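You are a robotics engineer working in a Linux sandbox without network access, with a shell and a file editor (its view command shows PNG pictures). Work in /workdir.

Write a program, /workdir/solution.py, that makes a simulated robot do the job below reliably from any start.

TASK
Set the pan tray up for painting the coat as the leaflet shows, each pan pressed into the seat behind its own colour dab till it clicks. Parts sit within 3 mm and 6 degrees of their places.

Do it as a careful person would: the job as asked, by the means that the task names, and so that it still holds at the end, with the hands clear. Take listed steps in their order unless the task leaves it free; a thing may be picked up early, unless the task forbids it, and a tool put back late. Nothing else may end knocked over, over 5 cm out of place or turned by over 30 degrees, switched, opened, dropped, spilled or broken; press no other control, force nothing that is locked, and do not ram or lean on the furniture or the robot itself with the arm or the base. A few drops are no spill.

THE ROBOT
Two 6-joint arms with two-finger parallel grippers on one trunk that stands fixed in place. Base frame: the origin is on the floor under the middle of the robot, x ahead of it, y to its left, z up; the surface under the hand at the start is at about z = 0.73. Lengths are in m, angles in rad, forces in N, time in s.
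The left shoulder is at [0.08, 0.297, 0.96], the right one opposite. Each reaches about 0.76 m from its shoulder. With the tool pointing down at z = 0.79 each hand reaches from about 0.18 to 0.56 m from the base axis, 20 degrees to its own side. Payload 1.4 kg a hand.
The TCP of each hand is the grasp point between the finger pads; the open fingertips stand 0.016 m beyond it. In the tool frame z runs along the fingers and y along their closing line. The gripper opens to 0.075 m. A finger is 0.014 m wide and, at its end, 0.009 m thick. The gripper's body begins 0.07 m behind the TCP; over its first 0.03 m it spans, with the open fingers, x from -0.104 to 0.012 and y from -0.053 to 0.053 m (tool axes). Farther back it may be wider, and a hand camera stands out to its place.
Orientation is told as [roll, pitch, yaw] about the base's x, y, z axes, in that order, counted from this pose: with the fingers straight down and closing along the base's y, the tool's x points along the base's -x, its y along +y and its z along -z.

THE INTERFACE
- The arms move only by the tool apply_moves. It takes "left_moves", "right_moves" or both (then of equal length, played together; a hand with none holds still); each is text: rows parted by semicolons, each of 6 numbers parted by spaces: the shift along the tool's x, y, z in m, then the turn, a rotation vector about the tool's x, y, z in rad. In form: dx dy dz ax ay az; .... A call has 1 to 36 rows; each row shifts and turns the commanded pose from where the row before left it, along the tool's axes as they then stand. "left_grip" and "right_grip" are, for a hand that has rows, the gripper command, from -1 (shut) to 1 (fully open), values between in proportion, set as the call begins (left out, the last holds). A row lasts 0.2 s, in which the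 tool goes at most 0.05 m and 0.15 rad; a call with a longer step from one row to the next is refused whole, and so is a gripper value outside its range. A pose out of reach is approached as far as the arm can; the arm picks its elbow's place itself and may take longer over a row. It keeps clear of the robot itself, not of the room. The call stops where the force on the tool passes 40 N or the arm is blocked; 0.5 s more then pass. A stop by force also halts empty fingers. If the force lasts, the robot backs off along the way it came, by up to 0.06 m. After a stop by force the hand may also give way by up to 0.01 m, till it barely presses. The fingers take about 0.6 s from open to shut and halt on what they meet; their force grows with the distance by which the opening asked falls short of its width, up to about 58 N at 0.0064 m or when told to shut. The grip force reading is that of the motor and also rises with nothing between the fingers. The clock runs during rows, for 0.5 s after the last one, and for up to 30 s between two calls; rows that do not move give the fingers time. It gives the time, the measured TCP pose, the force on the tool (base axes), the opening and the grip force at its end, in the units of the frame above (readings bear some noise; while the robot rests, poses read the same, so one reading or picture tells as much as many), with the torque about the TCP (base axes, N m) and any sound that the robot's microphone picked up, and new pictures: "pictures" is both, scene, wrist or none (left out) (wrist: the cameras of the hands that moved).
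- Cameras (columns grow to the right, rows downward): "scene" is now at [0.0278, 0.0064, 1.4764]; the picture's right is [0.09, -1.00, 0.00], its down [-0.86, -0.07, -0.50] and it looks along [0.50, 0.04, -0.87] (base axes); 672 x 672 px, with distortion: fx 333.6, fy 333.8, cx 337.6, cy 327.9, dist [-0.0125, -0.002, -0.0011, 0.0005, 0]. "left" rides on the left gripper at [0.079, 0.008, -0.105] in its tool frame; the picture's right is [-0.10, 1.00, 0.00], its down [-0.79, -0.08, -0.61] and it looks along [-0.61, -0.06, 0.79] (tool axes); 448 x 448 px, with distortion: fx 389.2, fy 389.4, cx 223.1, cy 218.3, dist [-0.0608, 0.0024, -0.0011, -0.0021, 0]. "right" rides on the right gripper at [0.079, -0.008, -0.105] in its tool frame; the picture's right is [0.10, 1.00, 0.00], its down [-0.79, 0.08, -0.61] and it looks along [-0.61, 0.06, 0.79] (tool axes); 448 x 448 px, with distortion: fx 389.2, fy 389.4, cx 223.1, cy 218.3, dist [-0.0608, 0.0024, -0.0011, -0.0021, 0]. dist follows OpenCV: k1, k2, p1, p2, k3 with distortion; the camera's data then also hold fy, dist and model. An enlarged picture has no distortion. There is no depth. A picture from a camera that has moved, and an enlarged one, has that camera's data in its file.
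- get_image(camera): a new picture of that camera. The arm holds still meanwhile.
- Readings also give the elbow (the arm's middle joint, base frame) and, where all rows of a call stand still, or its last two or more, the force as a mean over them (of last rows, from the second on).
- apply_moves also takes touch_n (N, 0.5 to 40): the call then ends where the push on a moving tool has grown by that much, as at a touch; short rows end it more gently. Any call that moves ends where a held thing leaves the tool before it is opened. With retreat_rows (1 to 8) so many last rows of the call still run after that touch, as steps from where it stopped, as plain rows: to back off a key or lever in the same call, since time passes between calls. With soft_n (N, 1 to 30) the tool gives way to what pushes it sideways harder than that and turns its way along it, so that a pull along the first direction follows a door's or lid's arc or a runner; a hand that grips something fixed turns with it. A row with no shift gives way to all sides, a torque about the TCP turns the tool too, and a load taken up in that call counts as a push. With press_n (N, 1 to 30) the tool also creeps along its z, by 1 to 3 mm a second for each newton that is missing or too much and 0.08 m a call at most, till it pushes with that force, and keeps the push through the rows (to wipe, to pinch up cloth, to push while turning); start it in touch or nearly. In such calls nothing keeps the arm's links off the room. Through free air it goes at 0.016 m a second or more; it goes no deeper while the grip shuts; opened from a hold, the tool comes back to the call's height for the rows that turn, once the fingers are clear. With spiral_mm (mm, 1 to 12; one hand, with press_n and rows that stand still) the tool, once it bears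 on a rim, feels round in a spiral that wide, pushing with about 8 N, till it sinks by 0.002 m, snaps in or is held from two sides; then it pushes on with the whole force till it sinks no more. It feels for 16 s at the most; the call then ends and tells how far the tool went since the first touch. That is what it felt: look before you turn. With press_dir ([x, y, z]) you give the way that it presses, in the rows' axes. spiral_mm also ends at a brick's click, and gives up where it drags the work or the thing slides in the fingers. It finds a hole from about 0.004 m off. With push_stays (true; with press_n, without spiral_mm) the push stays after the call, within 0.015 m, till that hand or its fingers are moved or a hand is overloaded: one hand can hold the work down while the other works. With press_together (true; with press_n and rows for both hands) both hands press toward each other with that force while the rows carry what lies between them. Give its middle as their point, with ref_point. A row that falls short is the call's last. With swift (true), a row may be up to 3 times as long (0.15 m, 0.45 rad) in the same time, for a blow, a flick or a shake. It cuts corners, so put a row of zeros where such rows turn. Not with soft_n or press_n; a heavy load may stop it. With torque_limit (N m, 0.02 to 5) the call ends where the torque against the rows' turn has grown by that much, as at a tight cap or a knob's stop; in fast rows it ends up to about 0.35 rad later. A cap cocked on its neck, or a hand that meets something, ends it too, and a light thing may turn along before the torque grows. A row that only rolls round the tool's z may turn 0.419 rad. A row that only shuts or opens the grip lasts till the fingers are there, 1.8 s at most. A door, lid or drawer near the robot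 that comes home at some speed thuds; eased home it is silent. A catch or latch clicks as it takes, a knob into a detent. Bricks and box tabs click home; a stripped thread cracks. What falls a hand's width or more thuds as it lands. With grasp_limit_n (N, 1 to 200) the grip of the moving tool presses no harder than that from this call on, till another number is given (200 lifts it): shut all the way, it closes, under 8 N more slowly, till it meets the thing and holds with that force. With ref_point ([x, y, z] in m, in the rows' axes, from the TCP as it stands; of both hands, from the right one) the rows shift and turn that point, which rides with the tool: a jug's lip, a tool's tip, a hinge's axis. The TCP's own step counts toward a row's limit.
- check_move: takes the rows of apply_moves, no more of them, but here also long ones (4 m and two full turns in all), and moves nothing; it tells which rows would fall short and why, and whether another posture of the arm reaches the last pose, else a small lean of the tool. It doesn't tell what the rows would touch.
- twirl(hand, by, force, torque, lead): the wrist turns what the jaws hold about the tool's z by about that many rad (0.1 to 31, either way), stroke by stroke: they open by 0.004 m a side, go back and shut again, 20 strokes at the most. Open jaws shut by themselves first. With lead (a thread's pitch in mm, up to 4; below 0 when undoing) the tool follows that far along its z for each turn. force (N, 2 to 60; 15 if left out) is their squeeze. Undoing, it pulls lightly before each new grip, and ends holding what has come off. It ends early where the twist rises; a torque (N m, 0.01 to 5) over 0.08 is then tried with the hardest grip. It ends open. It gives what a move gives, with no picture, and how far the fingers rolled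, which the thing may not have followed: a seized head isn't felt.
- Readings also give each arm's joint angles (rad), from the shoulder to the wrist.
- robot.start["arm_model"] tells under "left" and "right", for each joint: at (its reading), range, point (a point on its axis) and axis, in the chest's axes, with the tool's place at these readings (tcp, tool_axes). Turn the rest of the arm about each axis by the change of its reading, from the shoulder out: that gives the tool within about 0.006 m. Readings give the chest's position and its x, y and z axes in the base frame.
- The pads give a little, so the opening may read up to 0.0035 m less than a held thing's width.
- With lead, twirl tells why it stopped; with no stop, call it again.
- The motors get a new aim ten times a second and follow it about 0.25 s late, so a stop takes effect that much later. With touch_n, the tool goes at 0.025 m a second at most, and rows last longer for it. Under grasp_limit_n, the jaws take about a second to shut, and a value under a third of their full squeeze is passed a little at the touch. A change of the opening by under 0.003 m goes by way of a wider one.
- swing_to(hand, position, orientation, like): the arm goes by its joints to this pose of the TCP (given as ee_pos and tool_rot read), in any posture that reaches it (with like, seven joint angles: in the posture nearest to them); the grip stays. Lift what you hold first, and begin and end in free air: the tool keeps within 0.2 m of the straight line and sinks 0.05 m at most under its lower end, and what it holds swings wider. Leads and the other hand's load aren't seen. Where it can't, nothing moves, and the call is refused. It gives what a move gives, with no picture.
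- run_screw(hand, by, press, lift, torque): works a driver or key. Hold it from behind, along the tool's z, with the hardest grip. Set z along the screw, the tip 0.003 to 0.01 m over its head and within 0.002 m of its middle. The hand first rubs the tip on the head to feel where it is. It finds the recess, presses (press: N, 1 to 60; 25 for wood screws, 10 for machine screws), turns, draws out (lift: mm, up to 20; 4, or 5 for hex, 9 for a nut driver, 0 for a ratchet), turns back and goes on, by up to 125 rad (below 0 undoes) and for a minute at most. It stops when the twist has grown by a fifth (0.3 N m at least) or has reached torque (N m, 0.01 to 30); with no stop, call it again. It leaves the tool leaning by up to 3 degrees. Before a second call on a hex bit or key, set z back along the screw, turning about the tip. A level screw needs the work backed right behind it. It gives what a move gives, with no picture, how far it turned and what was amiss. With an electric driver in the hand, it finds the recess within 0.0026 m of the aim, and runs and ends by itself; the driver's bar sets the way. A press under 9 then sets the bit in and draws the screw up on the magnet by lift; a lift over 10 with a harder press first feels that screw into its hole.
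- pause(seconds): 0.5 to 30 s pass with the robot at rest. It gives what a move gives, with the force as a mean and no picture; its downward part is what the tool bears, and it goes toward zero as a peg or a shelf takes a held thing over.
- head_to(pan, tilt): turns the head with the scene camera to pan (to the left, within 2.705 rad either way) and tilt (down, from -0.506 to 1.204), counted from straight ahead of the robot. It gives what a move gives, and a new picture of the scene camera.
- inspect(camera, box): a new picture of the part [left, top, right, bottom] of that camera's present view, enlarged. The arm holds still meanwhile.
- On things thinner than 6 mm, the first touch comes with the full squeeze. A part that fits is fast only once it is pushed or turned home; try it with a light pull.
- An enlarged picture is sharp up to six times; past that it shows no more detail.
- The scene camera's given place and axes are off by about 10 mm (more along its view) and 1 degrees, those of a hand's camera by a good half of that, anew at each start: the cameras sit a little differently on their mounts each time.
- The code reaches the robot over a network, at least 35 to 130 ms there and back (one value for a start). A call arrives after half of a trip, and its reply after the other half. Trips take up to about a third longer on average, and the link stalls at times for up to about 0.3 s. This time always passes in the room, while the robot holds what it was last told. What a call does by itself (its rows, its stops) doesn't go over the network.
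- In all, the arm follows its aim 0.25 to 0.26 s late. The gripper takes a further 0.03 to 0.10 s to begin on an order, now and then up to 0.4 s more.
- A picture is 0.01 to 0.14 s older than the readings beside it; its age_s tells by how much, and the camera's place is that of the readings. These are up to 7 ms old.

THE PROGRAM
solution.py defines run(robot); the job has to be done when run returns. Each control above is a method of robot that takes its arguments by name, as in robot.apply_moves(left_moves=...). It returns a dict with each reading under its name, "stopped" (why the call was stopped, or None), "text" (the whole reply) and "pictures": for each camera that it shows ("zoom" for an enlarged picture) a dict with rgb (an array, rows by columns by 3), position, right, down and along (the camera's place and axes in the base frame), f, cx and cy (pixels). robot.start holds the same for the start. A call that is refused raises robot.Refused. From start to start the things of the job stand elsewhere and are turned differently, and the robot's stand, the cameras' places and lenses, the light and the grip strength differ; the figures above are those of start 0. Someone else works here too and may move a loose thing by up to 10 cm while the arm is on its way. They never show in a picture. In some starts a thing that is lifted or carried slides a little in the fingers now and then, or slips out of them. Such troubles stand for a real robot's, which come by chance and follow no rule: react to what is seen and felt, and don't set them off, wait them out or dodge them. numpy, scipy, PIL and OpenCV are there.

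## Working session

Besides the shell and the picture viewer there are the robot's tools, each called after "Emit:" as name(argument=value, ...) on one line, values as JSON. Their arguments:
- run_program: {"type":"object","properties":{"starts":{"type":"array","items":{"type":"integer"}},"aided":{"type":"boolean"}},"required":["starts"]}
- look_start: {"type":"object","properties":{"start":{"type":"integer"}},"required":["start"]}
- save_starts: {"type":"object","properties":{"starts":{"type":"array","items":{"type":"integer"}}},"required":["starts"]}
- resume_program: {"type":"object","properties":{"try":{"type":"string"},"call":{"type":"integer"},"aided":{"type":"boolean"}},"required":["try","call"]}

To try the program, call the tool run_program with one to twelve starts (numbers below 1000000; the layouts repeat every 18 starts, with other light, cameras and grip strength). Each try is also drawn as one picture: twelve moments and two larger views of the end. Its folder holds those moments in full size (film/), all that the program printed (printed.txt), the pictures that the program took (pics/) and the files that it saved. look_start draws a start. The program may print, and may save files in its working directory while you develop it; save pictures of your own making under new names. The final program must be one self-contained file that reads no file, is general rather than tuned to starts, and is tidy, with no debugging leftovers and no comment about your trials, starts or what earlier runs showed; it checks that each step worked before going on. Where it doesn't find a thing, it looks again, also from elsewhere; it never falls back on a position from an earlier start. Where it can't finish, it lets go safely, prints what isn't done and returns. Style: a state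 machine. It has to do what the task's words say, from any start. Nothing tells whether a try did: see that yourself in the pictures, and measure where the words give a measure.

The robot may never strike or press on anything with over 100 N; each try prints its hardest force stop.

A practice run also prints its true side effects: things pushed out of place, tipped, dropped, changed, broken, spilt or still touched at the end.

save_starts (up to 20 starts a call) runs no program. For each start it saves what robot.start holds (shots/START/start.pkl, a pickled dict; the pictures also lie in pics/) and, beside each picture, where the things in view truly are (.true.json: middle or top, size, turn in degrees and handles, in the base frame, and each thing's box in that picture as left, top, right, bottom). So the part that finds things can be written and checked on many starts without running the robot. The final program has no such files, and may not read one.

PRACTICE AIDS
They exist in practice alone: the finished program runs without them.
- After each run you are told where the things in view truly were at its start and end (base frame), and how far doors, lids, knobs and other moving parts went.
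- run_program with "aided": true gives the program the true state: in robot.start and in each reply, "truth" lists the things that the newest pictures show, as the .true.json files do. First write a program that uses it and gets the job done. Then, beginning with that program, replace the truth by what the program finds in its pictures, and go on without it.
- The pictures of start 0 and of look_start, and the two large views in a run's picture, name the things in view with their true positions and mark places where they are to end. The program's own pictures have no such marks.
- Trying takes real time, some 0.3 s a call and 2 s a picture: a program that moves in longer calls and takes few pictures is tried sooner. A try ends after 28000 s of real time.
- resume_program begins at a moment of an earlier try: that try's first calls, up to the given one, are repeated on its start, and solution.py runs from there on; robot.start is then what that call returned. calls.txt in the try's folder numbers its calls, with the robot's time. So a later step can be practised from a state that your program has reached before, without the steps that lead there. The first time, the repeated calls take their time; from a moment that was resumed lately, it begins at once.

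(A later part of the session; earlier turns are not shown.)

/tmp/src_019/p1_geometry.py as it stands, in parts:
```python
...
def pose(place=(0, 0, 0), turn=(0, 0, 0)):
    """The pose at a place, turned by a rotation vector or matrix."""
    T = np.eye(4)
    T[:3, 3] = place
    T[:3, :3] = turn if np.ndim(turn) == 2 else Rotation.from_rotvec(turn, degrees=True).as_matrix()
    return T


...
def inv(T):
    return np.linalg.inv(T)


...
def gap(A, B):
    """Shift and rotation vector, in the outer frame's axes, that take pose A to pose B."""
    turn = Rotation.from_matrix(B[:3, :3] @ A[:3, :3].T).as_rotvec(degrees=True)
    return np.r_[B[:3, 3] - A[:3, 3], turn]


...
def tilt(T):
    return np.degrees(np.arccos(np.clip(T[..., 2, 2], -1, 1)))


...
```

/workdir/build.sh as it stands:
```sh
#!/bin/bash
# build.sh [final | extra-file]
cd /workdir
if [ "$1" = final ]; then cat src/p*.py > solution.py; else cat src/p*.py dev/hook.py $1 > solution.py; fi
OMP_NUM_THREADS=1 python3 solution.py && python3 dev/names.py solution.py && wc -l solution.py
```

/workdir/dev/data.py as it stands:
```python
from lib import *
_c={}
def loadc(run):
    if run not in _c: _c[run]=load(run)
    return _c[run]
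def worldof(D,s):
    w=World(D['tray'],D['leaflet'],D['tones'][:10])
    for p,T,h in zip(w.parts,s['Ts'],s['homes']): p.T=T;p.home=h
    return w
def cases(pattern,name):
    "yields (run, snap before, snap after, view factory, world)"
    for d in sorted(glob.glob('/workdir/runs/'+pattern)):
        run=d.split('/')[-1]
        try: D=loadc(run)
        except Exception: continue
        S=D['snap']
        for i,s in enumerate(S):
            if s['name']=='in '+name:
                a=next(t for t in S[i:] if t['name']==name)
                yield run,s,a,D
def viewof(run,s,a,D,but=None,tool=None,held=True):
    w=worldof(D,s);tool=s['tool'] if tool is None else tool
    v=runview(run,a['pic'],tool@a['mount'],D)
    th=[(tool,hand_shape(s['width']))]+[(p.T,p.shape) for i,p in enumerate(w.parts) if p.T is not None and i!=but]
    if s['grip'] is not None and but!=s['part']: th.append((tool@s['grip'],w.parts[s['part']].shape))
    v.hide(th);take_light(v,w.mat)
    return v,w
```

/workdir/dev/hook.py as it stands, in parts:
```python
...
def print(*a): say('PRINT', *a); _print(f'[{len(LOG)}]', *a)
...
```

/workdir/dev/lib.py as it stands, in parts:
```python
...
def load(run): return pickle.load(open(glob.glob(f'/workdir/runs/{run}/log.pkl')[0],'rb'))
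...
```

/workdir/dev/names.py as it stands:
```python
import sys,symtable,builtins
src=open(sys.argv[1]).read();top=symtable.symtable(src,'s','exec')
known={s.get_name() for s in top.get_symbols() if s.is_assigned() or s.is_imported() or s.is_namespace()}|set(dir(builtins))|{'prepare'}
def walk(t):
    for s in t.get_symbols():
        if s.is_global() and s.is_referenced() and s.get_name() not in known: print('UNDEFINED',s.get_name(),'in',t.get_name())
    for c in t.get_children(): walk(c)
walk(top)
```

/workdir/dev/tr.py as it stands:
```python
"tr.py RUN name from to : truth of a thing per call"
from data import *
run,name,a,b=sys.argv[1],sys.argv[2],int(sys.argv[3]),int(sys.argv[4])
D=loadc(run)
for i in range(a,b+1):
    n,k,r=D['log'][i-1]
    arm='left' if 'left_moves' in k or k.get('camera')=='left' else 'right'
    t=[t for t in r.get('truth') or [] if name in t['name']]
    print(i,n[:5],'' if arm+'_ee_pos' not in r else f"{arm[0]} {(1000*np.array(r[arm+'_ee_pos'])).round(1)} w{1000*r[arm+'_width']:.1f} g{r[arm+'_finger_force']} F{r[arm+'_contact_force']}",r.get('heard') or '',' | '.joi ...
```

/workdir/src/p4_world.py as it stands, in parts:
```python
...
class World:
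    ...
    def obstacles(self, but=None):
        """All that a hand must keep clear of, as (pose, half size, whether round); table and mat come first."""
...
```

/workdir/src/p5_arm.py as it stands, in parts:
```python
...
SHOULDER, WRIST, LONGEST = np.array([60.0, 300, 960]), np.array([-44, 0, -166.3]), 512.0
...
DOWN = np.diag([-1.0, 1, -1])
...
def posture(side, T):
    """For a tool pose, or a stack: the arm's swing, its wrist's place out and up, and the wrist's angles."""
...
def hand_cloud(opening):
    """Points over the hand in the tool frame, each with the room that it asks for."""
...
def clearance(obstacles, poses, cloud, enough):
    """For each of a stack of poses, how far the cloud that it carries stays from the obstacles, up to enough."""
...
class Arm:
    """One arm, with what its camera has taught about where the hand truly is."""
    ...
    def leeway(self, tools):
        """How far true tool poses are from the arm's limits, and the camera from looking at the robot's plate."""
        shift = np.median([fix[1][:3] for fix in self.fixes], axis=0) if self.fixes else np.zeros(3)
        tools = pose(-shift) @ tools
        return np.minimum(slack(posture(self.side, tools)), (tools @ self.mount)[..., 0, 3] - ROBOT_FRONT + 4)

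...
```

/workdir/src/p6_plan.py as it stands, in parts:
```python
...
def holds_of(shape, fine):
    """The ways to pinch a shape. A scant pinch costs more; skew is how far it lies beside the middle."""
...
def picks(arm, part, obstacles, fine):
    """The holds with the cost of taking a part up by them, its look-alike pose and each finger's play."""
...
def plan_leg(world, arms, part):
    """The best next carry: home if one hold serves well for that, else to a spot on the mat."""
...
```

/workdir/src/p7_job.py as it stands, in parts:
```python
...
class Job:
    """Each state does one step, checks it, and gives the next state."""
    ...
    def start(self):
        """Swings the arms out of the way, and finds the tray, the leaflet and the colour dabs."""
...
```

```bash
cd /workdir/dev; OMP_NUM_THREADS=1 python3 tr.py 020_start13 "steel dipper" 386 450 | sed 's/\[469\.[^|]*|//; s/| \[469.*//' | cut -c1-150; awk -F'[][ ]' '$2>=505 && $2<=1000' ../runs/020_start13/trace.txt | grep "==\|PRINT\|sink\|check" | cut -c1-150
```

```text
386 get_i    [ 208. -164.  766.] yaw -55.0 tilt 19.0
387 apply r [400.   -2.6 801. ] w37.0 g57.8 F[-1.5, -1.1, 0.4]   [408. -13. 785.] yaw 57.0 tilt 1.0
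388 get_i    [408. -13. 785.] yaw 57.0 tilt 1.0
389 apply r [400.2  -7.8 789.8] w37.0 g58.9 F[-0.2, -2.0, 0.6]   [407. -17. 774.] yaw 58.0 tilt 1.0
390 get_i    [407. -17. 774.] yaw 58.0 tilt 1.0
391 apply r [402.3  -9.7 788.1] w37.0 g57.6 F[-1.0, -1.0, -0.2]   [409. -19. 772.] yaw 57.0 tilt 1.0
392 apply r [402.4  -8.6 785.6] w37.0 g58.3 F[-1.7, -3.1, 0.6]   [410. -18. 769.] yaw 57.0 tilt 1.0
393 apply r [402.6  -8.5 784.3] w37.0 g57.8 F[-2.0, -4.7, 0.7]   [410. -18. 768.] yaw 57.0 tilt 1.0
394 apply r [403.1  -8.  784.4] w37.0 g57.7 F[0.4, -0.6, 0.4]   [410. -17. 768.] yaw 57.0 tilt 0.0
395 apply r [402.5  -7.5 783.9] w37.0 g58.0 F[-1.1, 0.2, 1.8]   [410. -18. 768.] yaw 57.0 tilt 0.0
396 apply r [402.5  -8.  783.2] w37.0 g58.4 F[-2.3, -2.7, 1.9]   [409. -17. 767.] yaw 57.0 tilt 0.0
397 apply r [402.5  -7.6 783. ] w37.0 g58.0 F[-1.2, -0.5, 2.2]   [409. -17. 767.] yaw 57.0 tilt 0.0
398 apply r [402.4  -7.9 782.6] w37.0 g57.6 F[-2.0, -3.7, 4.2]   [409. -17. 767.] yaw 57.0 tilt 0.0
399 apply r [402.5  -7.3 782.7] w37.0 g57.8 F[0.0, 0.7, 4.0]   [409. -17. 767.] yaw 57.0 tilt 0.0
400 apply r [402.5  -7.1 782.3] w37.0 g57.4 F[-0.6, 1.1, 5.6]   [409. -17. 767.] yaw 57.0 tilt 0.0
401 apply r [402.7  -7.6 782.1] w37.0 g57.6 F[-2.3, 0.1, 7.1]   [409. -17. 767.] yaw 57.0 tilt 0.0
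402 get_i    [409. -17. 767.] yaw 57.0 tilt 0.0
403 apply r [402.6  -7.8 782.8] w37.0 g57.8 F[-1.5, -0.1, 1.7]   [409. -17. 767.] yaw 57.0 tilt 0.0
404 apply r [402.5  -8.1 783.4] w37.0 g57.8 F[-0.5, 1.5, -0.5]   [409. -17. 767.] yaw 57.0 tilt 0.0
405 get_i    [409. -17. 767.] yaw 57.0 tilt 0.0
406 apply r [401.3  -8.6 787.4] w37.0 g57.8 F[4.1, 6.4, -2.4]   [408. -19. 770.] yaw 57.0 tilt 1.0
407 get_i    [408. -19. 770.] yaw 57.0 tilt 1.0
408 apply r [402.   -9.3 786.6] w37.0 g57.4 F[2.9, 3.6, -2.0]   [409. -20. 770.] yaw 57.0 tilt 1.0
409 apply r [401.2  -8.6 786.3] w37.0 g58.1 F[0.4, 0.1, 0.3]   [409. -20. 770.] yaw 57.0 tilt 1.0
410 apply r [402.   -7.9 785.8] w37.0 g57.9 F[0.6, -0.1, -0.1]   [410. -18. 770.] yaw 57.0 tilt 1.0
411 apply r [402.1  -6.6 785.2] w37.0 g58.3 F[0.1, -0.8, -0.5]   [410. -18. 769.] yaw 57.0 tilt 0.0
412 apply r [402.4  -6.6 785. ] w37.0 g57.6 F[-0.6, -0.8, 0.7]   [410. -17. 769.] yaw 57.0 tilt 1.0
413 apply r [402.5  -6.3 784.7] w37.0 g57.9 F[0.5, 0.6, 0.8]   [410. -17. 769.] yaw 57.0 tilt 1.0
414 apply r [402.6  -6.4 784.9] w37.0 g57.2 F[1.1, 1.6, 0.9]   [411. -17. 769.] yaw 57.0 tilt 1.0
415 apply r [402.6  -6.7 784.6] w37.0 g57.7 F[-0.5, -1.0, 3.0]   [411. -17. 769.] yaw 57.0 tilt 1.0
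416 apply r [402.2  -6.  784.5] w37.0 g57.7 F[0.1, 0.8, 3.9]   [410. -17. 769.] yaw 57.0 tilt 1.0
417 get_i    [410. -17. 769.] yaw 57.0 tilt 1.0
418 apply r [402.7  -7.  785.2] w37.0 g58.7 F[-0.4, -1.7, -0.3]   [411. -17. 769.] yaw 57.0 tilt 1.0
419 apply r [402.4  -7.3 789.8] w37.0 g57.4 F[-2.2, -4.6, 0.5]   [410. -18. 774.] yaw 57.0 tilt 1.0
420 get_i    [410. -18. 774.] yaw 57.0 tilt 1.0
421 apply r [402.9  -7.5 789.1] w37.0 g57.8 F[3.4, 6.2, -1.9]   [409. -18. 772.] yaw 57.0 tilt 1.0
422 apply r [400.9  -7.6 787.4] w37.0 g58.0 F[1.6, 2.6, 0.3]   [409. -18. 771.] yaw 57.0 tilt 1.0
423 apply r [399.5  -8.1 786.1] w37.0 g57.6 F[0.4, -0.4, -0.9]   [407. -19. 769.] yaw 57.0 tilt 1.0
424 apply r [400.2  -7.2 785.6] w37.0 g57.6 F[1.3, 0.1, -1.0]   [408. -18. 769.] yaw 57.0 tilt 0.0
425 apply r [400.1  -6.6 785.5] w37.0 g58.1 F[-0.5, 0.5, 0.2]   [408. -17. 769.] yaw 57.0 tilt 0.0
426 apply r [400.2  -6.3 784. ] w37.0 g57.9 F[0.6, -0.4, -0.4]   [408. -17. 768.] yaw 57.0 tilt 0.0
427 apply r [400.6  -6.8 783.4] w37.0 g58.0 F[2.8, 4.9, -1.0]   [407. -17. 767.] yaw 57.0 tilt 0.0
428 apply r [399.   -6.  782.8] w37.0 g58.3 F[-0.8, -1.1, 0.8]   [407. -17. 767.] yaw 57.0 tilt 0.0
429 apply r [399.5  -6.2 782.7] w37.0 g58.1 F[0.0, 0.1, 2.3]   [407. -17. 767.] yaw 57.0 tilt 0.0
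430 apply r [399.9  -6.2 782.6] w37.0 g57.8 F[-1.0, -0.2, 3.5]   [407. -17. 767.] yaw 57.0 tilt 0.0
431 apply r [400.2  -6.3 782.4] w37.0 g58.1 F[-1.3, -1.5, 4.6]   [407. -17. 767.] yaw 57.0 tilt 0.0
432 get_i    [407. -17. 767.] yaw 57.0 tilt 0.0
433 apply r [400.5  -6.7 783.3] w37.0 g57.7 F[0.6, 1.4, 0.7]   [408. -17. 767.] yaw 57.0 tilt 0.0
434 apply r [400.1  -8.3 785.4] w37.0 g57.6 F[-1.5, 0.3, -0.8]   [407. -18. 769.] yaw 57.0 tilt 0.0
435 get_i    [407. -18. 769.] yaw 57.0 tilt 0.0
436 apply r [402.4  -7.3 792.3] w37.0 g57.8 F[0.4, 1.3, -1.0]   [409. -17. 775.] yaw 57.0 tilt 0.0
437 apply r [402.2  -7.8 791.9] w37.0 g57.8 F[1.1, 2.1, -1.3]   [409. -17. 775.] yaw 57.0 tilt 0.0
438 get_i    [409. -17. 775.] yaw 57.0 tilt 0.0
439 apply r [401.8  -8.2 791.7] w37.0 g58.5 F[-0.1, 1.1, -1.0]   [409. -18. 775.] yaw 57.0 tilt 0.0
440 apply r [402.2  -8.7 791.4] w37.0 g58.3 F[0.8, 2.8, -1.2]   [409. -18. 775.] yaw 57.0 tilt 0.0
441 apply r [402.4  -8.9 791.1] w37.0 g58.1 F[0.7, 1.2, -0.6]   [409. -18. 775.] yaw 57.0 tilt 0.0
442 apply r [402.8  -8.6 790.7] w37.0 g58.0 F[-0.5, -0.1, 0.6]   [410. -18. 775.] yaw 57.0 tilt 0.0
443 apply r [403.   -9.8 786.6] w37.0 g57.7 F[-1.1, -0.7, -0.3]   [410. -19. 770.] yaw 57.0 tilt 1.0
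444 apply r [403.   -9.7 785.5] w37.0 g57.7 F[-1.5, -1.3, 0.2]   [410. -19. 769.] yaw 57.0 tilt 1.0
445 apply r [403.1  -8.9 784.9] w37.0 g58.1 F[-0.1, -0.5, 0.1]   [410. -19. 769.] yaw 57.0 tilt 1.0
446 apply r [403.3  -8.9 784.6] w37.0 g58.0 F[-0.6, -0.1, 3.1]   [410. -19. 769.] yaw 57.0 tilt 1.0
447 get_i    [410. -19. 769.] yaw 57.0 tilt 1.0
448 apply r [403.8 -10.1 785. ] w37.0 g57.9 F[-2.9, -4.5, 0.9]   [410. -19. 769.] yaw 57.0 tilt 1.0
449 apply r [404.9  -8.3 792.4] w37.0 g57.8 F[1.5, 1.0, -1.8]   [412. -18. 776.] yaw 57.0 tilt 1.0
450 get_i    [412. -18. 776.] yaw 57.0 tilt 1.0
[507 t731.8]   sink 8 miss [0.3 0.2 3.8] lead [ -1.2  -1.4 -15. ] Fz 2.3
[509 t734.5] PRINT front dipper: it does not go into its seat
[526 t761.4]   sink 12 miss [ 0.3  1.8 -0.2] lead [ -2.6  -5.4 -14.9] Fz 6.9
[533 t772.2] == front dipper at [260. -12. 757.] tilt 90: left c18.6 w38/52 lean 50,40 slack 24,30 
[538 t807.5] == front dipper at [231.  -9. 753.] tilt 0: left c1.4 w38/52 lean 0,0 slack 49,35 
[563 t864.9]   sink 9 miss [ 0.4 -0.8  5.5] lead [ -3.8   4.8 -16.4] Fz 5.6
[575 t878.1]   sink 8 miss [ 0.7 -0.8  4.7] lead [ -3.5   2.8 -15.8] Fz 4.2
[589 t893.7]   sink 10 miss [ 0.3 -0.6  5.3] lead [ -1.8   2.1 -15.7] Fz 3.4
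[602 t908.0]   sink 9 miss [ 1.  -1.1  4.7] lead [ -4.8   2.8 -15.8] Fz 2.4
[617 t924.0]   sink 11 miss [ 0.4 -0.3  4.5] lead [ -2.1   0.3 -14.8] Fz 2.5
[630 t939.3]   sink 9 miss [ 0.7 -0.7  4.9] lead [ -2.4   2.3 -14.9] Fz 3.2
[647 t957.8]   sink 7 miss [-0.  -0.2  5.1] lead [ -0.4   2.4 -16. ] Fz 3.3
[661 t972.8]   sink 7 miss [ 1.5 -0.1  4.8] lead [ -6.2  -0.1 -14.7] Fz 3.4
[663 t975.2] PRINT front dipper: it does not go into its seat
[677 t993.4]   sink 10 miss [ 0.1  0.9 -0. ] lead [  1.3  -2.5 -12.1] Fz 10.6
[683 t1002.4] == front dipper at [232. 133. 753.] tilt 1: right c1.4 w38/52 lean 1,0 slack 24,36 
[706 t1043.7]   sink 9 miss [-0.3  0.2  6.5] lead [ -1.5   1.9 -15.3] Fz 6.8
[718 t1058.7]   sink 8 miss [1.2 0.3 6.5] lead [ -4.8  -1.  -15.6] Fz 5.6
[732 t1075.8]   sink 8 miss [0.7 0.7 6.6] lead [ -1.6  -0.9 -14.5] Fz 5.6
[746 t1092.4]   sink 10 miss [0.4 0.2 5.6] lead [ -2.1  -0.6 -15.9] Fz 5.8
[758 t1107.4]   sink 8 miss [0.8 0.4 7.2] lead [ -4.3  -1.5 -15.7] Fz 2.6
[775 t1125.8]   sink 10 miss [0.5 0.9 0.2] lead [ -2.   -2.9 -14. ] Fz 2.6
[780 t1131.0]   check 0.68 off [-0.4 -0.5 -0.7  0.4 -0.9 -0. ] home True
[780 t1131.0] == mixing dish at [ 484. -310.  739.] tilt 1: right c3.1 w52/66 lean 1,0 slack 43,45 
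[807 t1177.3]   sink 13 miss [ 0.3  0.4 -2.3] lead [ -2.6  -2.4 -15.4] Fz 8.2
[812 t1184.1]   check 0.66 off [ 0.4  0.2 -0.9  0.7  0.5 -0. ] home True
[812 t1184.1] == brush rest at [ 371. -280.  747.] tilt 11: right c4.2 w8/22 lean 4,10 slack 41,15 
[842 t1230.7]   sink 13 miss [0.  0.6 1.9] lead [ -1.   -2.9 -15.1] Fz 4.0
[856 t1248.5]   sink 10 miss [-0.1  0.2  2.2] lead [ -0.7  -0.6 -15.2] Fz 5.4
[873 t1269.8]   sink 11 miss [-0.1  0.2  2.4] lead [  0.4  -1.5 -16.6] Fz 3.2
[890 t1291.9]   sink 11 miss [0.5 1.1 2.9] lead [ -2.7  -2.4 -15.7] Fz 4.4
[903 t1308.0]   sink 9 miss [1.3 0.  2.5] lead [ -2.2  -0.9 -14.4] Fz 6.3
[916 t1323.6]   sink 9 miss [0.5 0.8 2.9] lead [ -0.8  -3.7 -16.3] Fz 4.3
[932 t1342.8]   sink 12 miss [0.5 0.9 2. ] lead [ -0.8  -3.4 -15.9] Fz 4.3
[950 t1365.3]   sink 11 miss [0.6 1.1 2.8] lead [ -3.9  -2.4 -15. ] Fz 4.1
[952 t1368.9] PRINT brush rest: it does not go into its seat
[969 t1390.0]   sink 13 miss [ 1.7  0.1 -4.3] lead [ -6.1  -2.  -12.9] Fz 8.2
[975 t1399.4] == brush rest at [ 394. -108.  750.] tilt 1: right c6.7 w54/68 lean 11,10 slack 29,15 
[1000 t1448.4]   sink 11 miss [-0.1  0.1  4.5] lead [  2.2  -1.  -16.2] Fz 6.0
```

```bash
cd /workdir/dev; OMP_NUM_THREADS=1 python3 tr.py 020_start13 "steel dipper" 509 604 | sed 's/\[469\.[^|]*|//; s/| \[469.*//' | cut -c1-150; awk -F'[][ ]' '$2>=509 && $2<=605' ../runs/020_start13/trace.txt | cut -c1-150
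```

```text
509 apply r [404.5 -10.5 785.4] w37.1 g58.1 F[-0.6, 0.5, -0.7]   [411. -20. 769.] yaw 57.0 tilt 0.0
510 apply r [404.2 -10.3 804.5] w37.1 g58.0 F[-0.3, -0.4, -1.6]   [411. -20. 788.] yaw 57.0 tilt 0.0
511 apply r [258.4 -37.6 806.4] w37.1 g57.6 F[-3.3, -2.2, -0.3]   [257. -39. 787.] yaw -80.0 tilt 11.0
512 apply r [254.4 -21.  791.3] w37.1 g57.8 F[0.1, -0.1, 0.3]   [251. -19. 772.] yaw -107.0 tilt 1.0
513 get_i    [251. -19. 772.] yaw -107.0 tilt 1.0
514 apply r [251.4 -23.2 782.6] w37.1 g57.8 F[-0.6, -0.5, 0.4]   [248. -22. 763.] yaw -107.0 tilt 1.0
515 apply r [251.7 -23.9 779. ] w37.1 g58.1 F[-1.3, 0.9, 0.7]   [248. -23. 759.] yaw -108.0 tilt 1.0
516 apply r [252.1 -23.5 776.7] w37.1 g57.7 F[-1.6, 0.3, 0.4]   [248. -22. 757.] yaw -107.0 tilt 1.0
517 apply r [252.3 -23.3 775.2] w37.1 g58.0 F[-1.2, -1.0, -0.1]   [249. -22. 756.] yaw -107.0 tilt 1.0
518 apply r [252.8 -23.1 773.2] w37.1 g57.8 F[-0.8, -0.1, 0.6]   [249. -22. 754.] yaw -107.0 tilt 1.0
519 apply r [252.7 -23.  772.5] w37.1 g57.9 F[-2.2, -1.2, 2.0]   [249. -22. 753.] yaw -107.0 tilt 1.0
520 apply r [252.3 -22.5 772.6] w37.1 g58.0 F[-0.6, -0.6, 2.4]   [249. -22. 753.] yaw -107.0 tilt 1.0
521 apply r [252.1 -22.2 772.4] w37.1 g58.1 F[-0.5, -0.3, 2.1]   [249. -22. 753.] yaw -107.0 tilt 1.0
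522 apply r [252.  -21.9 772.2] w37.1 g58.4 F[0.5, -1.7, 3.5]   [249. -22. 753.] yaw -107.0 tilt 1.0
523 apply r [252.4 -22.  772. ] w37.1 g57.7 F[0.4, -0.5, 4.5]   [249. -21. 753.] yaw -107.0 tilt 1.0
524 apply r [252.1 -22.2 771.9] w37.1 g58.1 F[-1.0, -2.3, 6.6]   [249. -21. 753.] yaw -108.0 tilt 1.0
525 apply r [252.3 -21.5 771.6] w37.1 g58.3 F[2.6, -0.4, 7.2]   [249. -21. 753.] yaw -108.0 tilt 1.0
526 apply r [252.2 -21.5 771.6] w37.1 g57.6 F[1.6, -0.3, 6.9]   [249. -21. 753.] yaw -108.0 tilt 1.0
527 apply r [251.9 -21.9 772.1] w37.1 g58.1 F[-1.9, -0.4, 2.3]   [249. -21. 753.] yaw -108.0 tilt 1.0
528 apply r [252.3 -21.6 771.8] w49.7 g0.0 F[-1.5, -1.5, 3.3]   [249. -21. 753.] yaw -108.0 tilt 0.0
529 apply r [251.9 -22.4 796.1] w49.8 g0.0 F[0.3, 0.7, -1.1]   [249. -21. 753.] yaw -108.0 tilt 0.0
530 apply r [251.6 -22.3 802.6] w49.8 g0.1 F[-0.2, 0.9, -0.9]   [249. -21. 753.] yaw -108.0 tilt 0.0
531 apply r [ 234.7 -458.8  981.8] w49.8 g0.0 F[-2.2, 0.9, -1.4]   [249. -21. 753.] yaw -108.0 tilt 0.0
532 inspe    [249. -21. 753.] yaw -108.0 tilt 0.0
533 inspe    [249. -21. 753.] yaw -108.0 tilt 0.0
534 apply l [281.1  -9.9 813.9] w51.6 g0.0 F[-0.2, 0.5, 0.9]   [249. -21. 753.] yaw -108.0 tilt 0.0
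535 get_i    [249. -21. 753.] yaw -108.0 tilt 0.0
536 apply l [238.8 437.9 979. ] w51.6 g0.0 F[-0.6, -0.8, -0.6]   [249. -21. 753.] yaw -108.0 tilt 0.0
537 inspe    [249. -21. 753.] yaw -108.0 tilt 0.0
538 inspe    [249. -21. 753.] yaw -108.0 tilt 0.0
539 apply l [246.7 -15.  806.8] w51.6 g0.0 F[-0.9, 0.9, 0.3]   [249. -21. 753.] yaw -108.0 tilt 0.0
540 get_i    [249. -21. 753.] yaw -108.0 tilt 0.0
541 apply l [250.6 -16.5 796.6] w51.6 g0.0 F[-1.1, 0.9, -1.4]   [249. -21. 753.] yaw -108.0 tilt 0.0
542 apply l [251.6 -16.5 796.3] w51.6 g0.1 F[-0.9, 1.2, -0.4]   [249. -21. 753.] yaw -108.0 tilt 0.0
543 get_i    [249. -21. 753.] yaw -108.0 tilt 0.0
544 apply l [256.8 -17.1 776.2] w51.6 g0.0 F[-0.3, 0.1, 1.4]   [249. -21. 753.] yaw -108.0 tilt 0.0
545 apply l [253.1 -13.3 770.5] w51.6 g0.1 F[-3.0, 4.1, 0.5]   [249. -21. 753.] yaw -108.0 tilt 0.0
546 apply l [254.7 -15.2 771. ] w51.6 g0.0 F[-0.4, 0.4, -0.5]   [249. -21. 753.] yaw -108.0 tilt 0.0
547 apply l [255.  -15.  770.1] w37.2 g58.1 F[-0.9, 0.4, -0.2]   [250. -20. 753.] yaw -108.0 tilt 0.0
548 apply l [255.  -16.4 784.2] w37.2 g58.2 F[1.0, -1.1, -0.8]   [250. -21. 767.] yaw -108.0 tilt 0.0
549 get_i    [250. -21. 767.] yaw -108.0 tilt 0.0
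550 apply l [408.4 -16.3 798.8] w37.2 g57.6 F[-0.7, 0.0, -0.2]   [404. -21. 784.] yaw -20.0 tilt 1.0
551 get_i    [404. -21. 784.] yaw -20.0 tilt 1.0
552 apply l [412.9 -15.4 791.3] w37.2 g57.8 F[-0.7, -0.5, -0.2]   [409. -20. 777.] yaw -19.0 tilt 0.0
553 apply l [412.4 -14.4 789.4] w37.2 g58.2 F[-0.1, 0.8, -0.4]   [408. -19. 775.] yaw -19.0 tilt 0.0
554 get_i    [408. -19. 775.] yaw -19.0 tilt 0.0
555 apply l [412.7 -13.9 785.7] w37.2 g57.5 F[1.8, -0.9, -0.3]   [408. -18. 771.] yaw -19.0 tilt 1.0
556 apply l [413.8 -13.5 784.4] w37.2 g58.4 F[3.7, -1.8, 1.4]   [409. -19. 770.] yaw -19.0 tilt 0.0
557 apply l [412.9 -14.8 784.5] w37.2 g57.3 F[5.5, -3.8, 1.3]   [409. -19. 770.] yaw -19.0 tilt 0.0
558 apply l [413.4 -13.8 783.8] w37.2 g58.0 F[1.5, -1.3, 2.3]   [409. -19. 770.] yaw -19.0 tilt 0.0
559 apply l [413.3 -13.6 783.8] w37.2 g57.2 F[0.0, -0.7, 0.5]   [409. -19. 770.] yaw -19.0 tilt 0.0
560 apply l [413.3 -14.  783.6] w37.2 g57.9 F[0.0, 0.1, 1.2]   [409. -19. 770.] yaw -19.0 tilt 0.0
561 apply l [413.4 -13.8 783.5] w37.2 g57.7 F[1.1, 0.4, 2.3]   [409. -19. 770.] yaw -19.0 tilt 0.0
562 apply l [413.1 -14.1 783.3] w37.2 g57.8 F[0.4, -0.1, 4.9]   [409. -19. 770.] yaw -19.0 tilt 0.0
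563 apply l [413.  -14.1 783.5] w37.2 g58.0 F[-0.1, 1.2, 5.6]   [409. -19. 770.] yaw -19.0 tilt 0.0
564 get_i    [409. -19. 770.] yaw -19.0 tilt 0.0
565 apply l [413.1 -14.5 784. ] w37.2 g58.2 F[0.6, -0.2, 2.0]   [409. -19. 770.] yaw -19.0 tilt 0.0
566 apply l [413.1 -14.3 785.4] w37.2 g58.4 F[-1.0, 1.1, -0.7]   [410. -18. 771.] yaw -19.0 tilt 0.0
567 get_i    [410. -18. 771.] yaw -19.0 tilt 0.0
568 apply l [413.7 -15.1 786.9] w37.2 g58.2 F[-1.0, 0.2, -0.4]   [410. -19. 772.] yaw -19.0 tilt 0.0
569 apply l [412.3 -14.1 784.6] w37.2 g58.2 F[0.6, -2.1, 0.1]   [409. -18. 770.] yaw -19.0 tilt 0.0
570 apply l [412.4 -14.1 784.5] w37.2 g57.7 F[0.0, 1.0, -0.4]   [409. -18. 770.] yaw -19.0 tilt 0.0
571 apply l [411.5 -14.5 784. ] w37.2 g58.0 F[-6.7, 4.8, -0.4]   [409. -18. 770.] yaw -19.0 tilt 0.0
572 apply l [412.1 -15.1 783.7] w37.2 g58.3 F[-2.0, 2.5, 0.7]   [409. -18. 770.] yaw -19.0 tilt 0.0
573 apply l [412.3 -15.  783.6] w37.2 g57.4 F[0.1, 0.6, 1.9]   [409. -18. 770.] yaw -19.0 tilt 0.0
574 apply l [412.3 -15.  783.5] w37.2 g57.8 F[-1.0, 0.6, 2.4]   [409. -18. 770.] yaw -19.0 tilt 0.0
575 apply l [412.2 -15.  783.2] w37.2 g58.6 F[-4.6, 2.1, 4.2]   [409. -18. 769.] yaw -19.0 tilt 0.0
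576 get_i    [409. -18. 769.] yaw -19.0 tilt 0.0
577 apply l [412.7 -14.4 784. ] w37.2 g58.2 F[-0.8, 0.9, -0.3]   [409. -18. 770.] yaw -19.0 tilt 0.0
578 apply l [413.7 -14.7 790. ] w37.2 g57.4 F[-0.9, 0.6, -0.8]   [410. -19. 776.] yaw -19.0 tilt 0.0
579 get_i    [410. -19. 776.] yaw -19.0 tilt 0.0
580 apply l [413.9 -14.6 790. ] w37.2 g58.5 F[-0.2, -1.4, -0.5]   [410. -19. 776.] yaw -19.0 tilt 0.0
581 apply l [412.4 -13.  787.5] w37.2 g57.2 F[0.9, 0.0, -0.5]   [408. -18. 773.] yaw -19.0 tilt 1.0
582 apply l [413.  -13.6 786.2] w37.2 g57.6 F[1.4, -0.6, -0.7]   [409. -18. 772.] yaw -19.0 tilt 0.0
583 apply l [413.5 -13.4 784.9] w37.2 g57.8 F[2.5, -1.7, -0.5]   [409. -18. 770.] yaw -19.0 tilt 0.0
584 apply l [413.1 -13.4 784.3] w37.2 g58.2 F[-1.2, 0.4, 0.5]   [409. -18. 770.] yaw -19.0 tilt 0.0
585 apply l [413.  -13.2 783.9] w37.2 g57.7 F[-5.1, 4.1, 0.5]   [409. -18. 770.] yaw -19.0 tilt 0.0
586 apply l [413.  -13.5 784.1] w37.2 g57.8 F[-1.0, 0.6, 0.8]   [409. -18. 770.] yaw -19.0 tilt 0.0
587 apply l [413.1 -13.4 784. ] w37.2 g58.1 F[0.7, -0.2, 1.7]   [409. -18. 770.] yaw -19.0 tilt 0.0
588 apply l [413.2 -13.4 783.9] w37.2 g58.0 F[-0.4, -1.2, 3.7]   [409. -18. 770.] yaw -19.0 tilt 0.0
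589 apply l [413.  -13.7 783.7] w37.2 g58.1 F[-1.3, 0.2, 3.4]   [409. -18. 770.] yaw -19.0 tilt 0.0
590 get_i    [409. -18. 770.] yaw -19.0 tilt 0.0
591 apply l [413.4 -14.2 784.2] w37.2 g58.1 F[1.1, -1.0, -0.2]   [410. -18. 770.] yaw -19.0 tilt 0.0
592 apply l [412.6 -13.7 787.6] w37.2 g57.5 F[1.5, -1.4, -0.7]   [409. -18. 773.] yaw -19.0 tilt 0.0
593 get_i    [409. -18. 773.] yaw -19.0 tilt 0.0
594 apply l [412.1 -14.1 787.4] w37.2 g58.4 F[1.9, -1.1, -0.3]   [409. -18. 773.] yaw -19.0 tilt 0.0
595 apply l [411.9 -14.6 787. ] w37.2 g58.1 F[0.4, -0.5, -0.3]   [409. -18. 773.] yaw -19.0 tilt 0.0
596 apply l [410.9 -14.3 785.1] w37.2 g57.7 F[1.2, -0.6, -0.3]   [408. -17. 771.] yaw -19.0 tilt 0.0
597 apply l [411.5 -15.9 785.4] w37.2 g57.9 F[-0.3, 0.6, -0.4]   [409. -19. 771.] yaw -19.0 tilt 0.0
598 apply l [412.2 -15.7 784.7] w37.2 g57.8 F[-5.7, 4.0, 0.0]   [409. -20. 771.] yaw -19.0 tilt 0.0
599 apply l [412.1 -16.5 783.8] w37.2 g57.8 F[0.1, 0.8, -0.2]   [409. -20. 770.] yaw -19.0 tilt 0.0
600 apply l [412.1 -16.5 783.5] w37.2 g58.3 F[1.0, 0.6, 1.9]   [409. -20. 769.] yaw -19.0 tilt 0.0
601 apply l [412.6 -16.3 783.6] w37.2 g58.2 F[4.8, -4.6, 2.5]   [409. -20. 769.] yaw -19.0 tilt 0.0
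602 apply l [411.9 -16.3 783.3] w37.2 g57.7 F[-2.3, 1.3, 2.4]   [409. -20. 769.] yaw -19.0 tilt 0.0
603 get_i    [409. -20. 769.] yaw -19.0 tilt 0.0
604 apply l [411.8 -15.9 784.5] w37.2 g57.5 F[-1.1, 0.0, -0.9]   [409. -20. 770.] yaw -19.0 tilt 0.0
[509 t734.5]   pressed: clicked False offers 8
[509 t734.5] PRINT front dipper: it does not go into its seat
[512 t746.9]   recover
[513 t746.9]   feel 0.72 w 37.1 grip-plan [ 0.1 -0.   0.   0.  -0.2  0. ]
[526 t761.4]   sink 12 miss [ 0.3  1.8 -0.2] lead [ -2.6  -5.4 -14.9] Fz 6.9
[533 t772.2] survey tray [382.82  91.44] missing [] doubted []
[533 t772.2] == front dipper at [260. -12. 757.] tilt 90: left c18.6 w38/52 lean 50,40 slack 24,30 
[535 t799.3]   spot 0.31 d [0. 0. 0. 0. 0. 0.] err [-24.9  14.7   0.8  -2.   -2.4  -0.9]
[538 t807.5] survey tray [382.82  91.44] missing [] doubted []
[538 t807.5] == front dipper at [231.  -9. 753.] tilt 0: left c1.4 w38/52 lean 0,0 slack 49,35 
[540 t832.6]   spot 0.76 d [-3.7 -1.7 -3.5 -0.4  0.8  0. ] err [-26.5  12.   -4.1  -2.1  -1.4  -0.9]
[543 t835.8]   spot 0.74 d [-1.4 -0.6 -0.1 -0.1  0.1  0. ] err [-27.7  11.8  -4.1  -2.2  -1.3  -0.9]
[549 t843.0]   feel 0.72 w 37.2 grip-plan [ 0.6 -0.3  0.3  0.3  0.  -0. ]
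[551 t850.3]   feel 0.77 w 37.2 grip-plan [ 0.7 -0.3  0.1  0.2  0.1 -0. ]
[551 t850.3]   bearing 0.95 d [-3.4 -1.9 -1.3 -0.3  0.  -0.3] off [-4.2 -3.  20.5 -0.4  0.2  0. ]
[554 t854.5]   feel 0.75 w 37.2 grip-plan [ 0.7 -0.3  0.1  0.2  0.1 -0. ]
[554 t854.5]   bearing 0.94 d [-0.1  0.   0.2 -0.   0.1 -0. ] off [-0.2 -1.1 11.4 -0.3 -0.  -0. ]
[563 t864.9]   sink 9 miss [ 0.4 -0.8  5.5] lead [ -3.8   4.8 -16.4] Fz 5.6
[564 t864.9]   feel 0.74 w 37.2 grip-plan [ 0.4 -0.3  0.2  0.1 -0.1 -0. ]
[564 t864.9]   bearing 0.92 d [ 0.5  0.4  0.1 -0.   0.1  0.1] off [ 1.2 -0.2  5.6 -0.1 -0.2  0. ]
[566 t868.7]   pressed: clicked False offers 1
[567 t868.7]   feel 0.74 w 37.2 grip-plan [ 0.6 -0.3  0.3  0.1  0.  -0. ]
[567 t868.7]   bearing 0.92 d [ 0.5  0.4 -0.5  0.  -0.1 -0. ] off [ 1.7 -0.2  6.9 -0.3 -0.2  0. ]
[575 t878.1]   sink 8 miss [ 0.7 -0.8  4.7] lead [ -3.5   2.8 -15.8] Fz 4.2
[576 t878.1]   feel 0.76 w 37.2 grip-plan [ 0.4 -0.4  0.4  0.1 -0.3 -0. ]
[576 t878.1]   bearing 0.92 d [ 0.6  0.9  0.8 -0.  -0.   0.1] off [ 1.6  0.2  5.4  0.  -0.5  0. ]
[578 t882.2]   pressed: clicked False offers 2
[579 t882.2]   feel 0.79 w 37.2 grip-plan [ 0.6 -0.4  0.3  0.  -0.1 -0. ]
[579 t882.2]   bearing 0.93 d [-0.8 -0.9 -0.6  0.  -0.  -0.1] off [ 2.1 -0.6 11.6 -0.  -0.1  0. ]
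[589 t893.7]   sink 10 miss [ 0.3 -0.6  5.3] lead [ -1.8   2.1 -15.7] Fz 3.4
[590 t893.7]   feel 0.74 w 37.2 grip-plan [ 0.4 -0.4  0.4 -0.  -0.4 -0. ]
[590 t893.7]   bearing 0.91 d [-0.2 -0.2  0.3 -0.   0.1 -0.1] off [ 1.3  0.3  5.5  0.1 -0.3  0. ]
[592 t897.6]   pressed: clicked False offers 3
[593 t897.6]   feel 0.76 w 37.2 grip-plan [ 0.6 -0.4  0.3 -0.1 -0.1 -0. ]
[593 t897.6]   bearing 0.92 d [-0.1  0.4 -0.6  0.1 -0.   0.1] off [ 0.7  0.5  8.9 -0.  -0.   0. ]
[602 t908.0]   sink 9 miss [ 1.  -1.1  4.7] lead [ -4.8   2.8 -15.8] Fz 2.4
[603 t908.0]   feel 0.73 w 37.2 grip-plan [ 0.4 -0.4  0.4 -0.1 -0.4 -0. ]
[603 t908.0]   bearing 0.93 d [ 0.9  0.5  0.6 -0.  -0.   0.1] off [ 1.1 -1.5  5.2 -0.  -0.6 -0. ]
[605 t911.9]   pressed: clicked False offers 4
```

```bash
cd /workdir/dev; cat > t46.py <<'EOF'
from data import *
class FR: pass
def arms_of(D,errs):
    st=dict(D['log'][0][2]);
    arms=[]
    for n in ('left','right'):
        a=Arm.__new__(Arm);a.name=n;a.side=1 if n=='left' else -1;a.fixes=[(np.zeros(6),np.array(errs[n]))]
        a.mount=next(s['mount'] for s in D['snap'] if s['name']=='calibrate' and s['arm']==n);arms.append(a)
    return arms
if __name__=='__main__':
    D=loadc('020_start5');s=next(s for s in D['snap'] if s['name']=='survey');w=worldof(D,s)
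    arms=arms_of(D,dict(left=[15,-25,-1,0,0,0],right=[12.4,-18.1,-2.4,2.3,-2,-.6]))
    p=w.parts[10];print(p.T[:3,3],inv(w.leaflet)@p.T[:,3],[q.T[:3,3] for q in w.parts[11:14]])
    arm=arms[1];ob=w.obstacles(but=p)
    h=holds_of(p.shape,True);tools=((p.T@np.array(p.shape.same))[:,None]@h['entry']).reshape(-1,4,4)
    hc=np.tile(h['cost'],len(p.shape.same))
    room=arm.leeway(tools);k=room>-15;tools,room,hc=tools[k],room[k],hc[k]
    lean=180-tilt(tools)
    for l in range(40,75,5):
        k=abs(lean-l)<1
        if not k.any(): continue
        cl=clearance(ob,tools[k],hand_cloud(52),7)
        ok=cl>0.8
        print(l,k.sum(),'best room',room[k].max().round(1),'best clear',cl.max().round(1),'room when clear',room[k][ok].max().round(1) if ok.any() else None,'cost',hc[k][ok][room[k][ok].argmax()].round(1) if ok.any() else None)
        j=room[k].argmax();T=tools[k][j]
        print('    ',[(i,clearance([o],T[None],hand_cloud(52),7)[0].round(1)) for i,o in enumerate(ob) if clearance([o],T[None],hand_cloud(52),7)[0]<3],T[:3,3],posture(-1,T[None])[0])
    print(picks(arm,p,ob,True)['cost'][:5])
EOF
OMP_NUM_THREADS=1 python3 t46.py
```

```text
[ 779.51 -263.08  744.95] [ -18.95 -283.61    7.44    1.  ] [array([ 375.72, -108.95,  750.83]), array([ 599.48, -139.32,  746.89]), array([ 692.31, -316.07,  746.7 ])]
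50 31 best room -8.2 best clear 7.0 room when clear -8.2 cost 4.5
     [] [ 764.31 -263.42  757.93] [  0.06 531.1  -12.58   2.28   0.03   0.03]
55 106 best room 7.8 best clear 7.0 room when clear 5.6 cost 4.0
     [(1, np.float64(-0.8)), (2, np.float64(1.4))] [ 763.93 -263.45  760.97] [  0.06 514.8  -23.7    2.19   0.03   0.03]
60 136 best room 20.9 best clear -3.5 room when clear None cost None
     [(0, np.float64(-2.8)), (1, np.float64(-10.8)), (2, np.float64(-1.8))] [ 764.62 -263.45  763.  ] [  0.06 500.87 -37.16   2.1    0.03   0.03]
65 145 best room 33.3 best clear -17.6 room when clear None cost None
     [(0, np.float64(-20.5)), (1, np.float64(-28.5)), (2, np.float64(-1.8))] [ 763.18 -263.44  757.16] [  0.06 486.22 -59.71   2.02   0.03   0.02]
70 161 best room 42.4 best clear -30.2 room when clear None cost None
     [(0, np.float64(-29.9)), (1, np.float64(-37.9)), (2, np.float64(1.0))] [ 763.58 -263.45  759.44] [  0.06 474.91 -75.23   1.93   0.04   0.02]
[18.95 20.01   inf   inf   inf]
```

```bash
cd /workdir/dev; cat > t47.py <<'EOF'
from t46 import *
D=loadc('020_start5');s=next(s for s in D['snap'] if s['name']=='survey');w=worldof(D,s)
s=next(s for s in D['snap'] if s['name']=='calibrate');r=D['log'][s['pic']-2][2];n='right'
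read=pose(1000*np.array(r[n+'_ee_pos']),Rotation.from_euler('xyz',r[n+'_tool_rot']).as_matrix()@DOWN)
e=gap(read@pose(WRIST),s['tool']@pose(WRIST));print(e)
for err in ([12.4,-18.1,-2.4,2.3,-2,-.6],e):
    arms=arms_of(D,dict(left=[15,-25,-1,0,0,0],right=err))
    p=w.parts[10];print(picks(arms[1],p,w.obstacles(but=p),True)['cost'][:5]);leg=plan_leg(w,arms,p);print(leg and (leg.cost,leg.end[:3,3]))
EOF
OMP_NUM_THREADS=1 python3 t47.py; cat t32.py | head -30
```

```text
[  6.7  -25.2   -0.43   2.31  -2.02  -0.59]
[18.95 20.01   inf   inf   inf]
(np.float64(45.19799894359892), array([632.41, -42.56, 764.  ]))
[inf inf inf inf inf]
None
from data import *
import t30
from t30 import readpose,TR
# gather incl. calibration fixes
def gather(pats):
    out={}
    for pat in pats:
      for d in sorted(glob.glob('/workdir/runs/'+pat)):
        run=d.split('/')[-1];D=load(run);s=int(run.split('start')[-1]);B=pose((*TR[s%18],738))@inv(D['tray']);S=D['snap'];L=D['log']
        sup={}
        for l in open(d+'/trace.txt'):
            w=l.split()
            if len(w)>3 and w[2] in('bearing','spot'): sup[(int(w[0][1:]),w[2])]=(float(w[4]) if w[3]=='stands' else float(w[3]))
        seen=set()
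        for i,x in enumerate(S):
            if x['name'] in('take_bearing','spot') and x['pic'] not in seen:
                kind='bearing' if x['name']=='take_bearing' else 'spot'
                su=sup.get((x['call'],kind),0)
                if su<(0.8 if kind=='bearing' else 0.72): continue
                b=next(t for t in S[i::-1] if t['name']=='in '+x['name'])
                if np.allclose(b['tool'],x['tool']): continue
                seen.add(x['pic']);arm=x['arm']
                k=next(k for k in range(x['call']-1,-1,-1) if arm+'_moves' in L[k][1]);r=L[k][2]
                out.setdefault((run,arm),[]).append(dict(kind=kind,call=x['call'],read=readpose(r,arm),q=np.array(r[arm+'_joint angles']),true=B@x['tool'],world=x['tool'],before=b['tool'],held=x['grip'] is not None,part=x['part'],sup=su,B=B,F=r[arm+'_contact_force']))
    return out
M=pickle.load(open('/workdir/shots/5/start.pkl','rb'))['arm_model']
def jac(arm,q):
    m=M[arm];T=pose((0,0,960));cols=[];pts=[]
    for k in (0,1,3,4,5,6):
        a=T[:3,:3]@np.array(m['axis'][k]);p=apply(T,1000*np.array([m['point'][k]]))[0];cols.append((a,p))
```

```bash
cd /workdir/dev; head -8 ../runs/019_start5/trace.txt; awk -F'[][ ]' '$2>=405 && $2<=515' ../runs/019_start5/trace.txt | cut -c1-170 | head -50; OMP_NUM_THREADS=1 python3 -c "
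from data import *
for run in ('019_start5','020_start5'):
  D=loadc(run)
  for i in (5,8):
    r=D['log'][i][2];n='right' if 'right_moves' in D['log'][i][1] else 'left';print(run,n,r[n+'_joint angles'],r[n+'_ee_pos'],r[n+'_tool_rot'],r['text'][-300:].replace('\n',' | ')[-120:])
M=pickle.load(open('/workdir/shots/5/start.pkl','rb'))['arm_model'];print(M['right'])
"
```

```text
[5 t6.2] start tray [565.71  56.33] missing [] doubted []
[5 t6.2]   choose
[7 t43.3]   bearing 0.38 d [0. 0. 0. 0. 0. 0.] 
[7 t43.3]   bearing 0.92 d [28.5 -5.8 17.3  5.2 -5.6 -0.6] 
[7 t43.3]   mount [ 4.97  1.94 -5.38]
[7 t43.3]   choose
[10 t60.0]   bearing 0.91 d [ 14.5 -24.9  -1.1  -1.7  -1.6  -0.6] 
[10 t60.0]   mount [ 1.56  6.9  -2.89]
[409 t578.0]   MOVE {} F [-7.5, 5.3, 4.1] w 0.0033  heard: snap
[409 t578.0]   sink 8 miss [-0.4 -2.2 -0.8] lead [-0.6  2.5 -6.7] Fz 4.1
[412 t582.1]   secure pan 5 of the front row catches 9 clicked 10
[412 t582.1]   choose
[413 t587.5]   revisit
[414 t587.5]   bearing 0.89 d [-0.5 -1.4 -0.1  0.1  0.1 -0.1] 
[414 t587.5]   check 0.99 off [-0.2 -0.2 -1.1  1.   0.1 -0.3] home False
[416 t592.4]   bearing 0.95 d [ 1.3  0.2 -0.7 -0.1 -0.1  0.3] 
[426 t602.5]   MOVE {} F [-0.8, 1.4, 2.9] w 0.0049  heard: snap
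[426 t602.5]   sink 7 miss [ 0.4  0.2 -1.3] lead [ -2.4   0.8 -13.4] Fz 2.9
[428 t605.3]   secure pan 4 of the front row catches 10 clicked 10
[429 t613.7] == back dipper at [ 779. -263.  745.] tilt 1: right c47.9 w38/52 lean 54,55 slack -8,68 
[431 t620.7]   spot 0.67 d [0. 0. 0. 0. 0. 0.] err [ 12.2 -21.3  20.4   5.2  -5.6  -0.6]
[434 t628.4] survey tray [565.71  56.33] missing [] doubted []
[434 t628.4] == back dipper at [ 779. -263.  745.] tilt 2: right c48.0 w38/52 lean 54,55 slack -6,54 
[436 t644.1]   spot 0.33 d [0. 0. 0. 0. 0. 0.] err [ 12.2 -21.3  20.4   5.2  -5.6  -0.6]
[439 t651.7] survey tray [565.71  56.33] missing [] doubted []
[439 t651.7] == back dipper at [ 780. -263.  745.] tilt 0: right c47.3 w38/52 lean 55,55 slack -5,68 
[441 t665.0]   spot 0.27 d [0. 0. 0. 0. 0. 0.] err [ 12.2 -21.3  20.4   5.2  -5.6  -0.6]
[444 t672.6] survey tray [565.71  56.33] missing [] doubted []
[444 t672.6] == back dipper at [ 780. -263.  745.] tilt 0: right c47.7 w38/52 lean 55,55 slack -7,68 
[446 t685.9]   spot 0.80 d [ -9.  -22.2  -8.3  -2.8   0.2   0. ] err [  3.7 -37.1  13.5   2.4  -5.4  -0.4]
[447 t688.2] PRINT back dipper: the right hand does not get to its aim
[450 t692.4]   recover
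[453 t699.2] survey tray [565.71  56.33] missing [] doubted []
[453 t699.2]   choose
[453 t699.2] PRINT back dipper: no hand can get hold of it
[453 t699.2]   recover
[455 t699.2] survey tray [565.71  56.33] missing [] doubted []
[455 t699.2]   choose
[455 t699.2] PRINT back dipper: no hand can get hold of it
[455 t699.2]   recover
[457 t699.2] survey tray [565.71  56.33] missing [] doubted []
[457 t699.2] == front dipper at [ 375. -109.  751.] tilt 23: right c8.5 w38/52 lean 14,30 slack 16,45 
[460 t723.2]   spot 0.90 d [0. 0. 0. 0. 0. 0.] err [  8.4 -28.3  17.4   4.   -5.5  -0.5]
[464 t733.8] survey tray [565.71  56.33] missing [] doubted []
[464 t733.8] == front dipper at [ 375. -109.  751.] tilt 23: right c8.5 w38/52 lean 14,30 slack 16,45 
[467 t748.9]   spot 0.69 d [-14.   -6.5 -15.1   0.    0.    0. ] err [ -5.6 -34.8   2.3   3.9  -5.5  -0.5]
[470 t752.0]   spot 0.84 d [-0.9  3.3 -3.2  0.   0.   0. ] err [ -6.5 -31.5  -0.9   3.9  -5.5  -0.5]
[476 t759.2] PRINT front dipper: the fingers did not close on it
[478 t761.8]   recover
[482 t771.5] survey tray [565.71  56.33] missing [] doubted []
[482 t771.5] == front dipper at [ 361. -106.  752.] tilt 27: left c9.0 w38/52 lean 19,30 slack 32,3 
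[484 t785.1]   spot 0.48 d [-7.6  1.1 -3.9  0.   0.  -0. ] err [  3.5 -19.5  -1.3  -1.   -1.5  -0.9]
[484 t785.1] == front dipper at [ 361. -106.  748.] tilt 11: left c9.2 w38/52 lean 19,30 slack 30,3 
[486 t788.7]   spot 0.48 d [-1.5 -2.1 -2.   0.  -0.   0. ] err [  3.3 -21.8  -2.6  -1.   -1.5  -0.9]
[490 t793.5] PRINT front dipper: the left hand does not get to its aim
[493 t797.2]   recover
[496 t803.9] survey tray [565.71  56.33] missing [] doubted []
[496 t803.9] == front dipper at [ 356. -104.  749.] tilt 12: right c8.8 w38/52 lean 19,30 slack 36,45 
019_start5 right [0.672, 1.339, 0.0, 0.29, 1.532, 1.557, 0.667] [0.4212, 0.0256, 0.8272] [0.0, 0.024, 0.005] -0.0002, -0.0001, 0.96] | chest axes: [[1.0, 0.0, 0.0], [0.0, 1.0, 0.0], [0.0, 0.0, 1.0]] | head pan, tilt: [0.0, 1.051]
019_start5 left [0.496, 0.923, 0.0, 1.073, 1.138, 1.559, 0.489] [0.438, 0.0702, 0.8327] [-0.014, -0.002, -0.007] -0.0002, -0.0001, 0.96] | chest axes: [[1.0, 0.0, 0.0], [0.0, 1.0, 0.0], [0.0, 0.0, 1.0]] | head pan, tilt: [0.0, 1.051]
020_start5 right [0.618, 0.979, 0.0, 0.972, 1.185, 1.562, -0.002] [0.4231, -0.0405, 0.8312] [0.009, -0.005, 0.62] -0.0002, -0.0001, 0.96] | chest axes: [[1.0, 0.0, 0.0], [0.0, 1.0, 0.0], [0.0, 0.0, 1.0]] | head pan, tilt: [0.0, 1.052]
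020_start5 left [0.457, 0.974, 0.0, 0.976, 1.185, 1.562, 0.002] [0.4592, 0.102, 0.8327] [-0.009, -0.005, -0.456] -0.0002, -0.0001, 0.96] | chest axes: [[1.0, 0.0, 0.0], [0.0, 1.0, 0.0], [0.0, 0.0, 1.0]] | head pan, tilt: [0.0, 1.052]
{'at': [0.79639, 0.35133, 0.0, 1.50447, 1.28631, 1.57656, 0.79255], 'range': [[-2.58309, 3.01942], [-1.53589, 2.05949], [0.0, 0.0], [0.03491, 3.05433], [-1.53589, 1.53589], [0.03491, 3.10669], [-2.05949, 2.05949]], 'point': [[0.06, -0.3, -0.0409], [0.074, -0.2857, 0.0], [0.074, -0.2857, 0.0], [0.1375, -0.2207, 0.2479], [0.3137, -0.0406, 0.2365], [0.3413, -0.0124, 0.1625], [0.3138, -0.0408, 0.1272]], 'axis': [[0.0, 0.0, 1.0], [-0.7148, 0.6993, 0.0], [0.0, 0.0, 0.0], [-0.7148, 0.6993, 0.0], [-0.7148, 0.6993, 0.0], [-0.6993, -0.7148, 0.0007], [0.0036, -0.0045, -1.0]], 'slides': [False, False, False, False, False, False, False], 'tcp': [0.2703, -0.0416, -0.0039], 'tool_axes': [[-1.0, -0.0039, -0.0036], [-0.0039, 1.0, -0.0045], [0.0036, -0.0045, -1.0]]}
```

```bash
cd /workdir; cat > dev/x5.py <<'EOF'
def prepare(job):
    f=Job.choose
    def g(j):
        for i,p in enumerate(j.world.parts):
            if i not in (10,11): p.tries=99
        if j.world.parts[10].relays or j.world.parts[10].tries>5: j.world.parts[10].tries=j.world.parts[11].tries=99
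        return f(j)
    Job.choose=g
    lw=Arm.leeway
    Arm.leeway=lambda a,t: lw(a,t)+6
EOF
./build.sh dev/x5.py
```

```text
1908 solution.py
```

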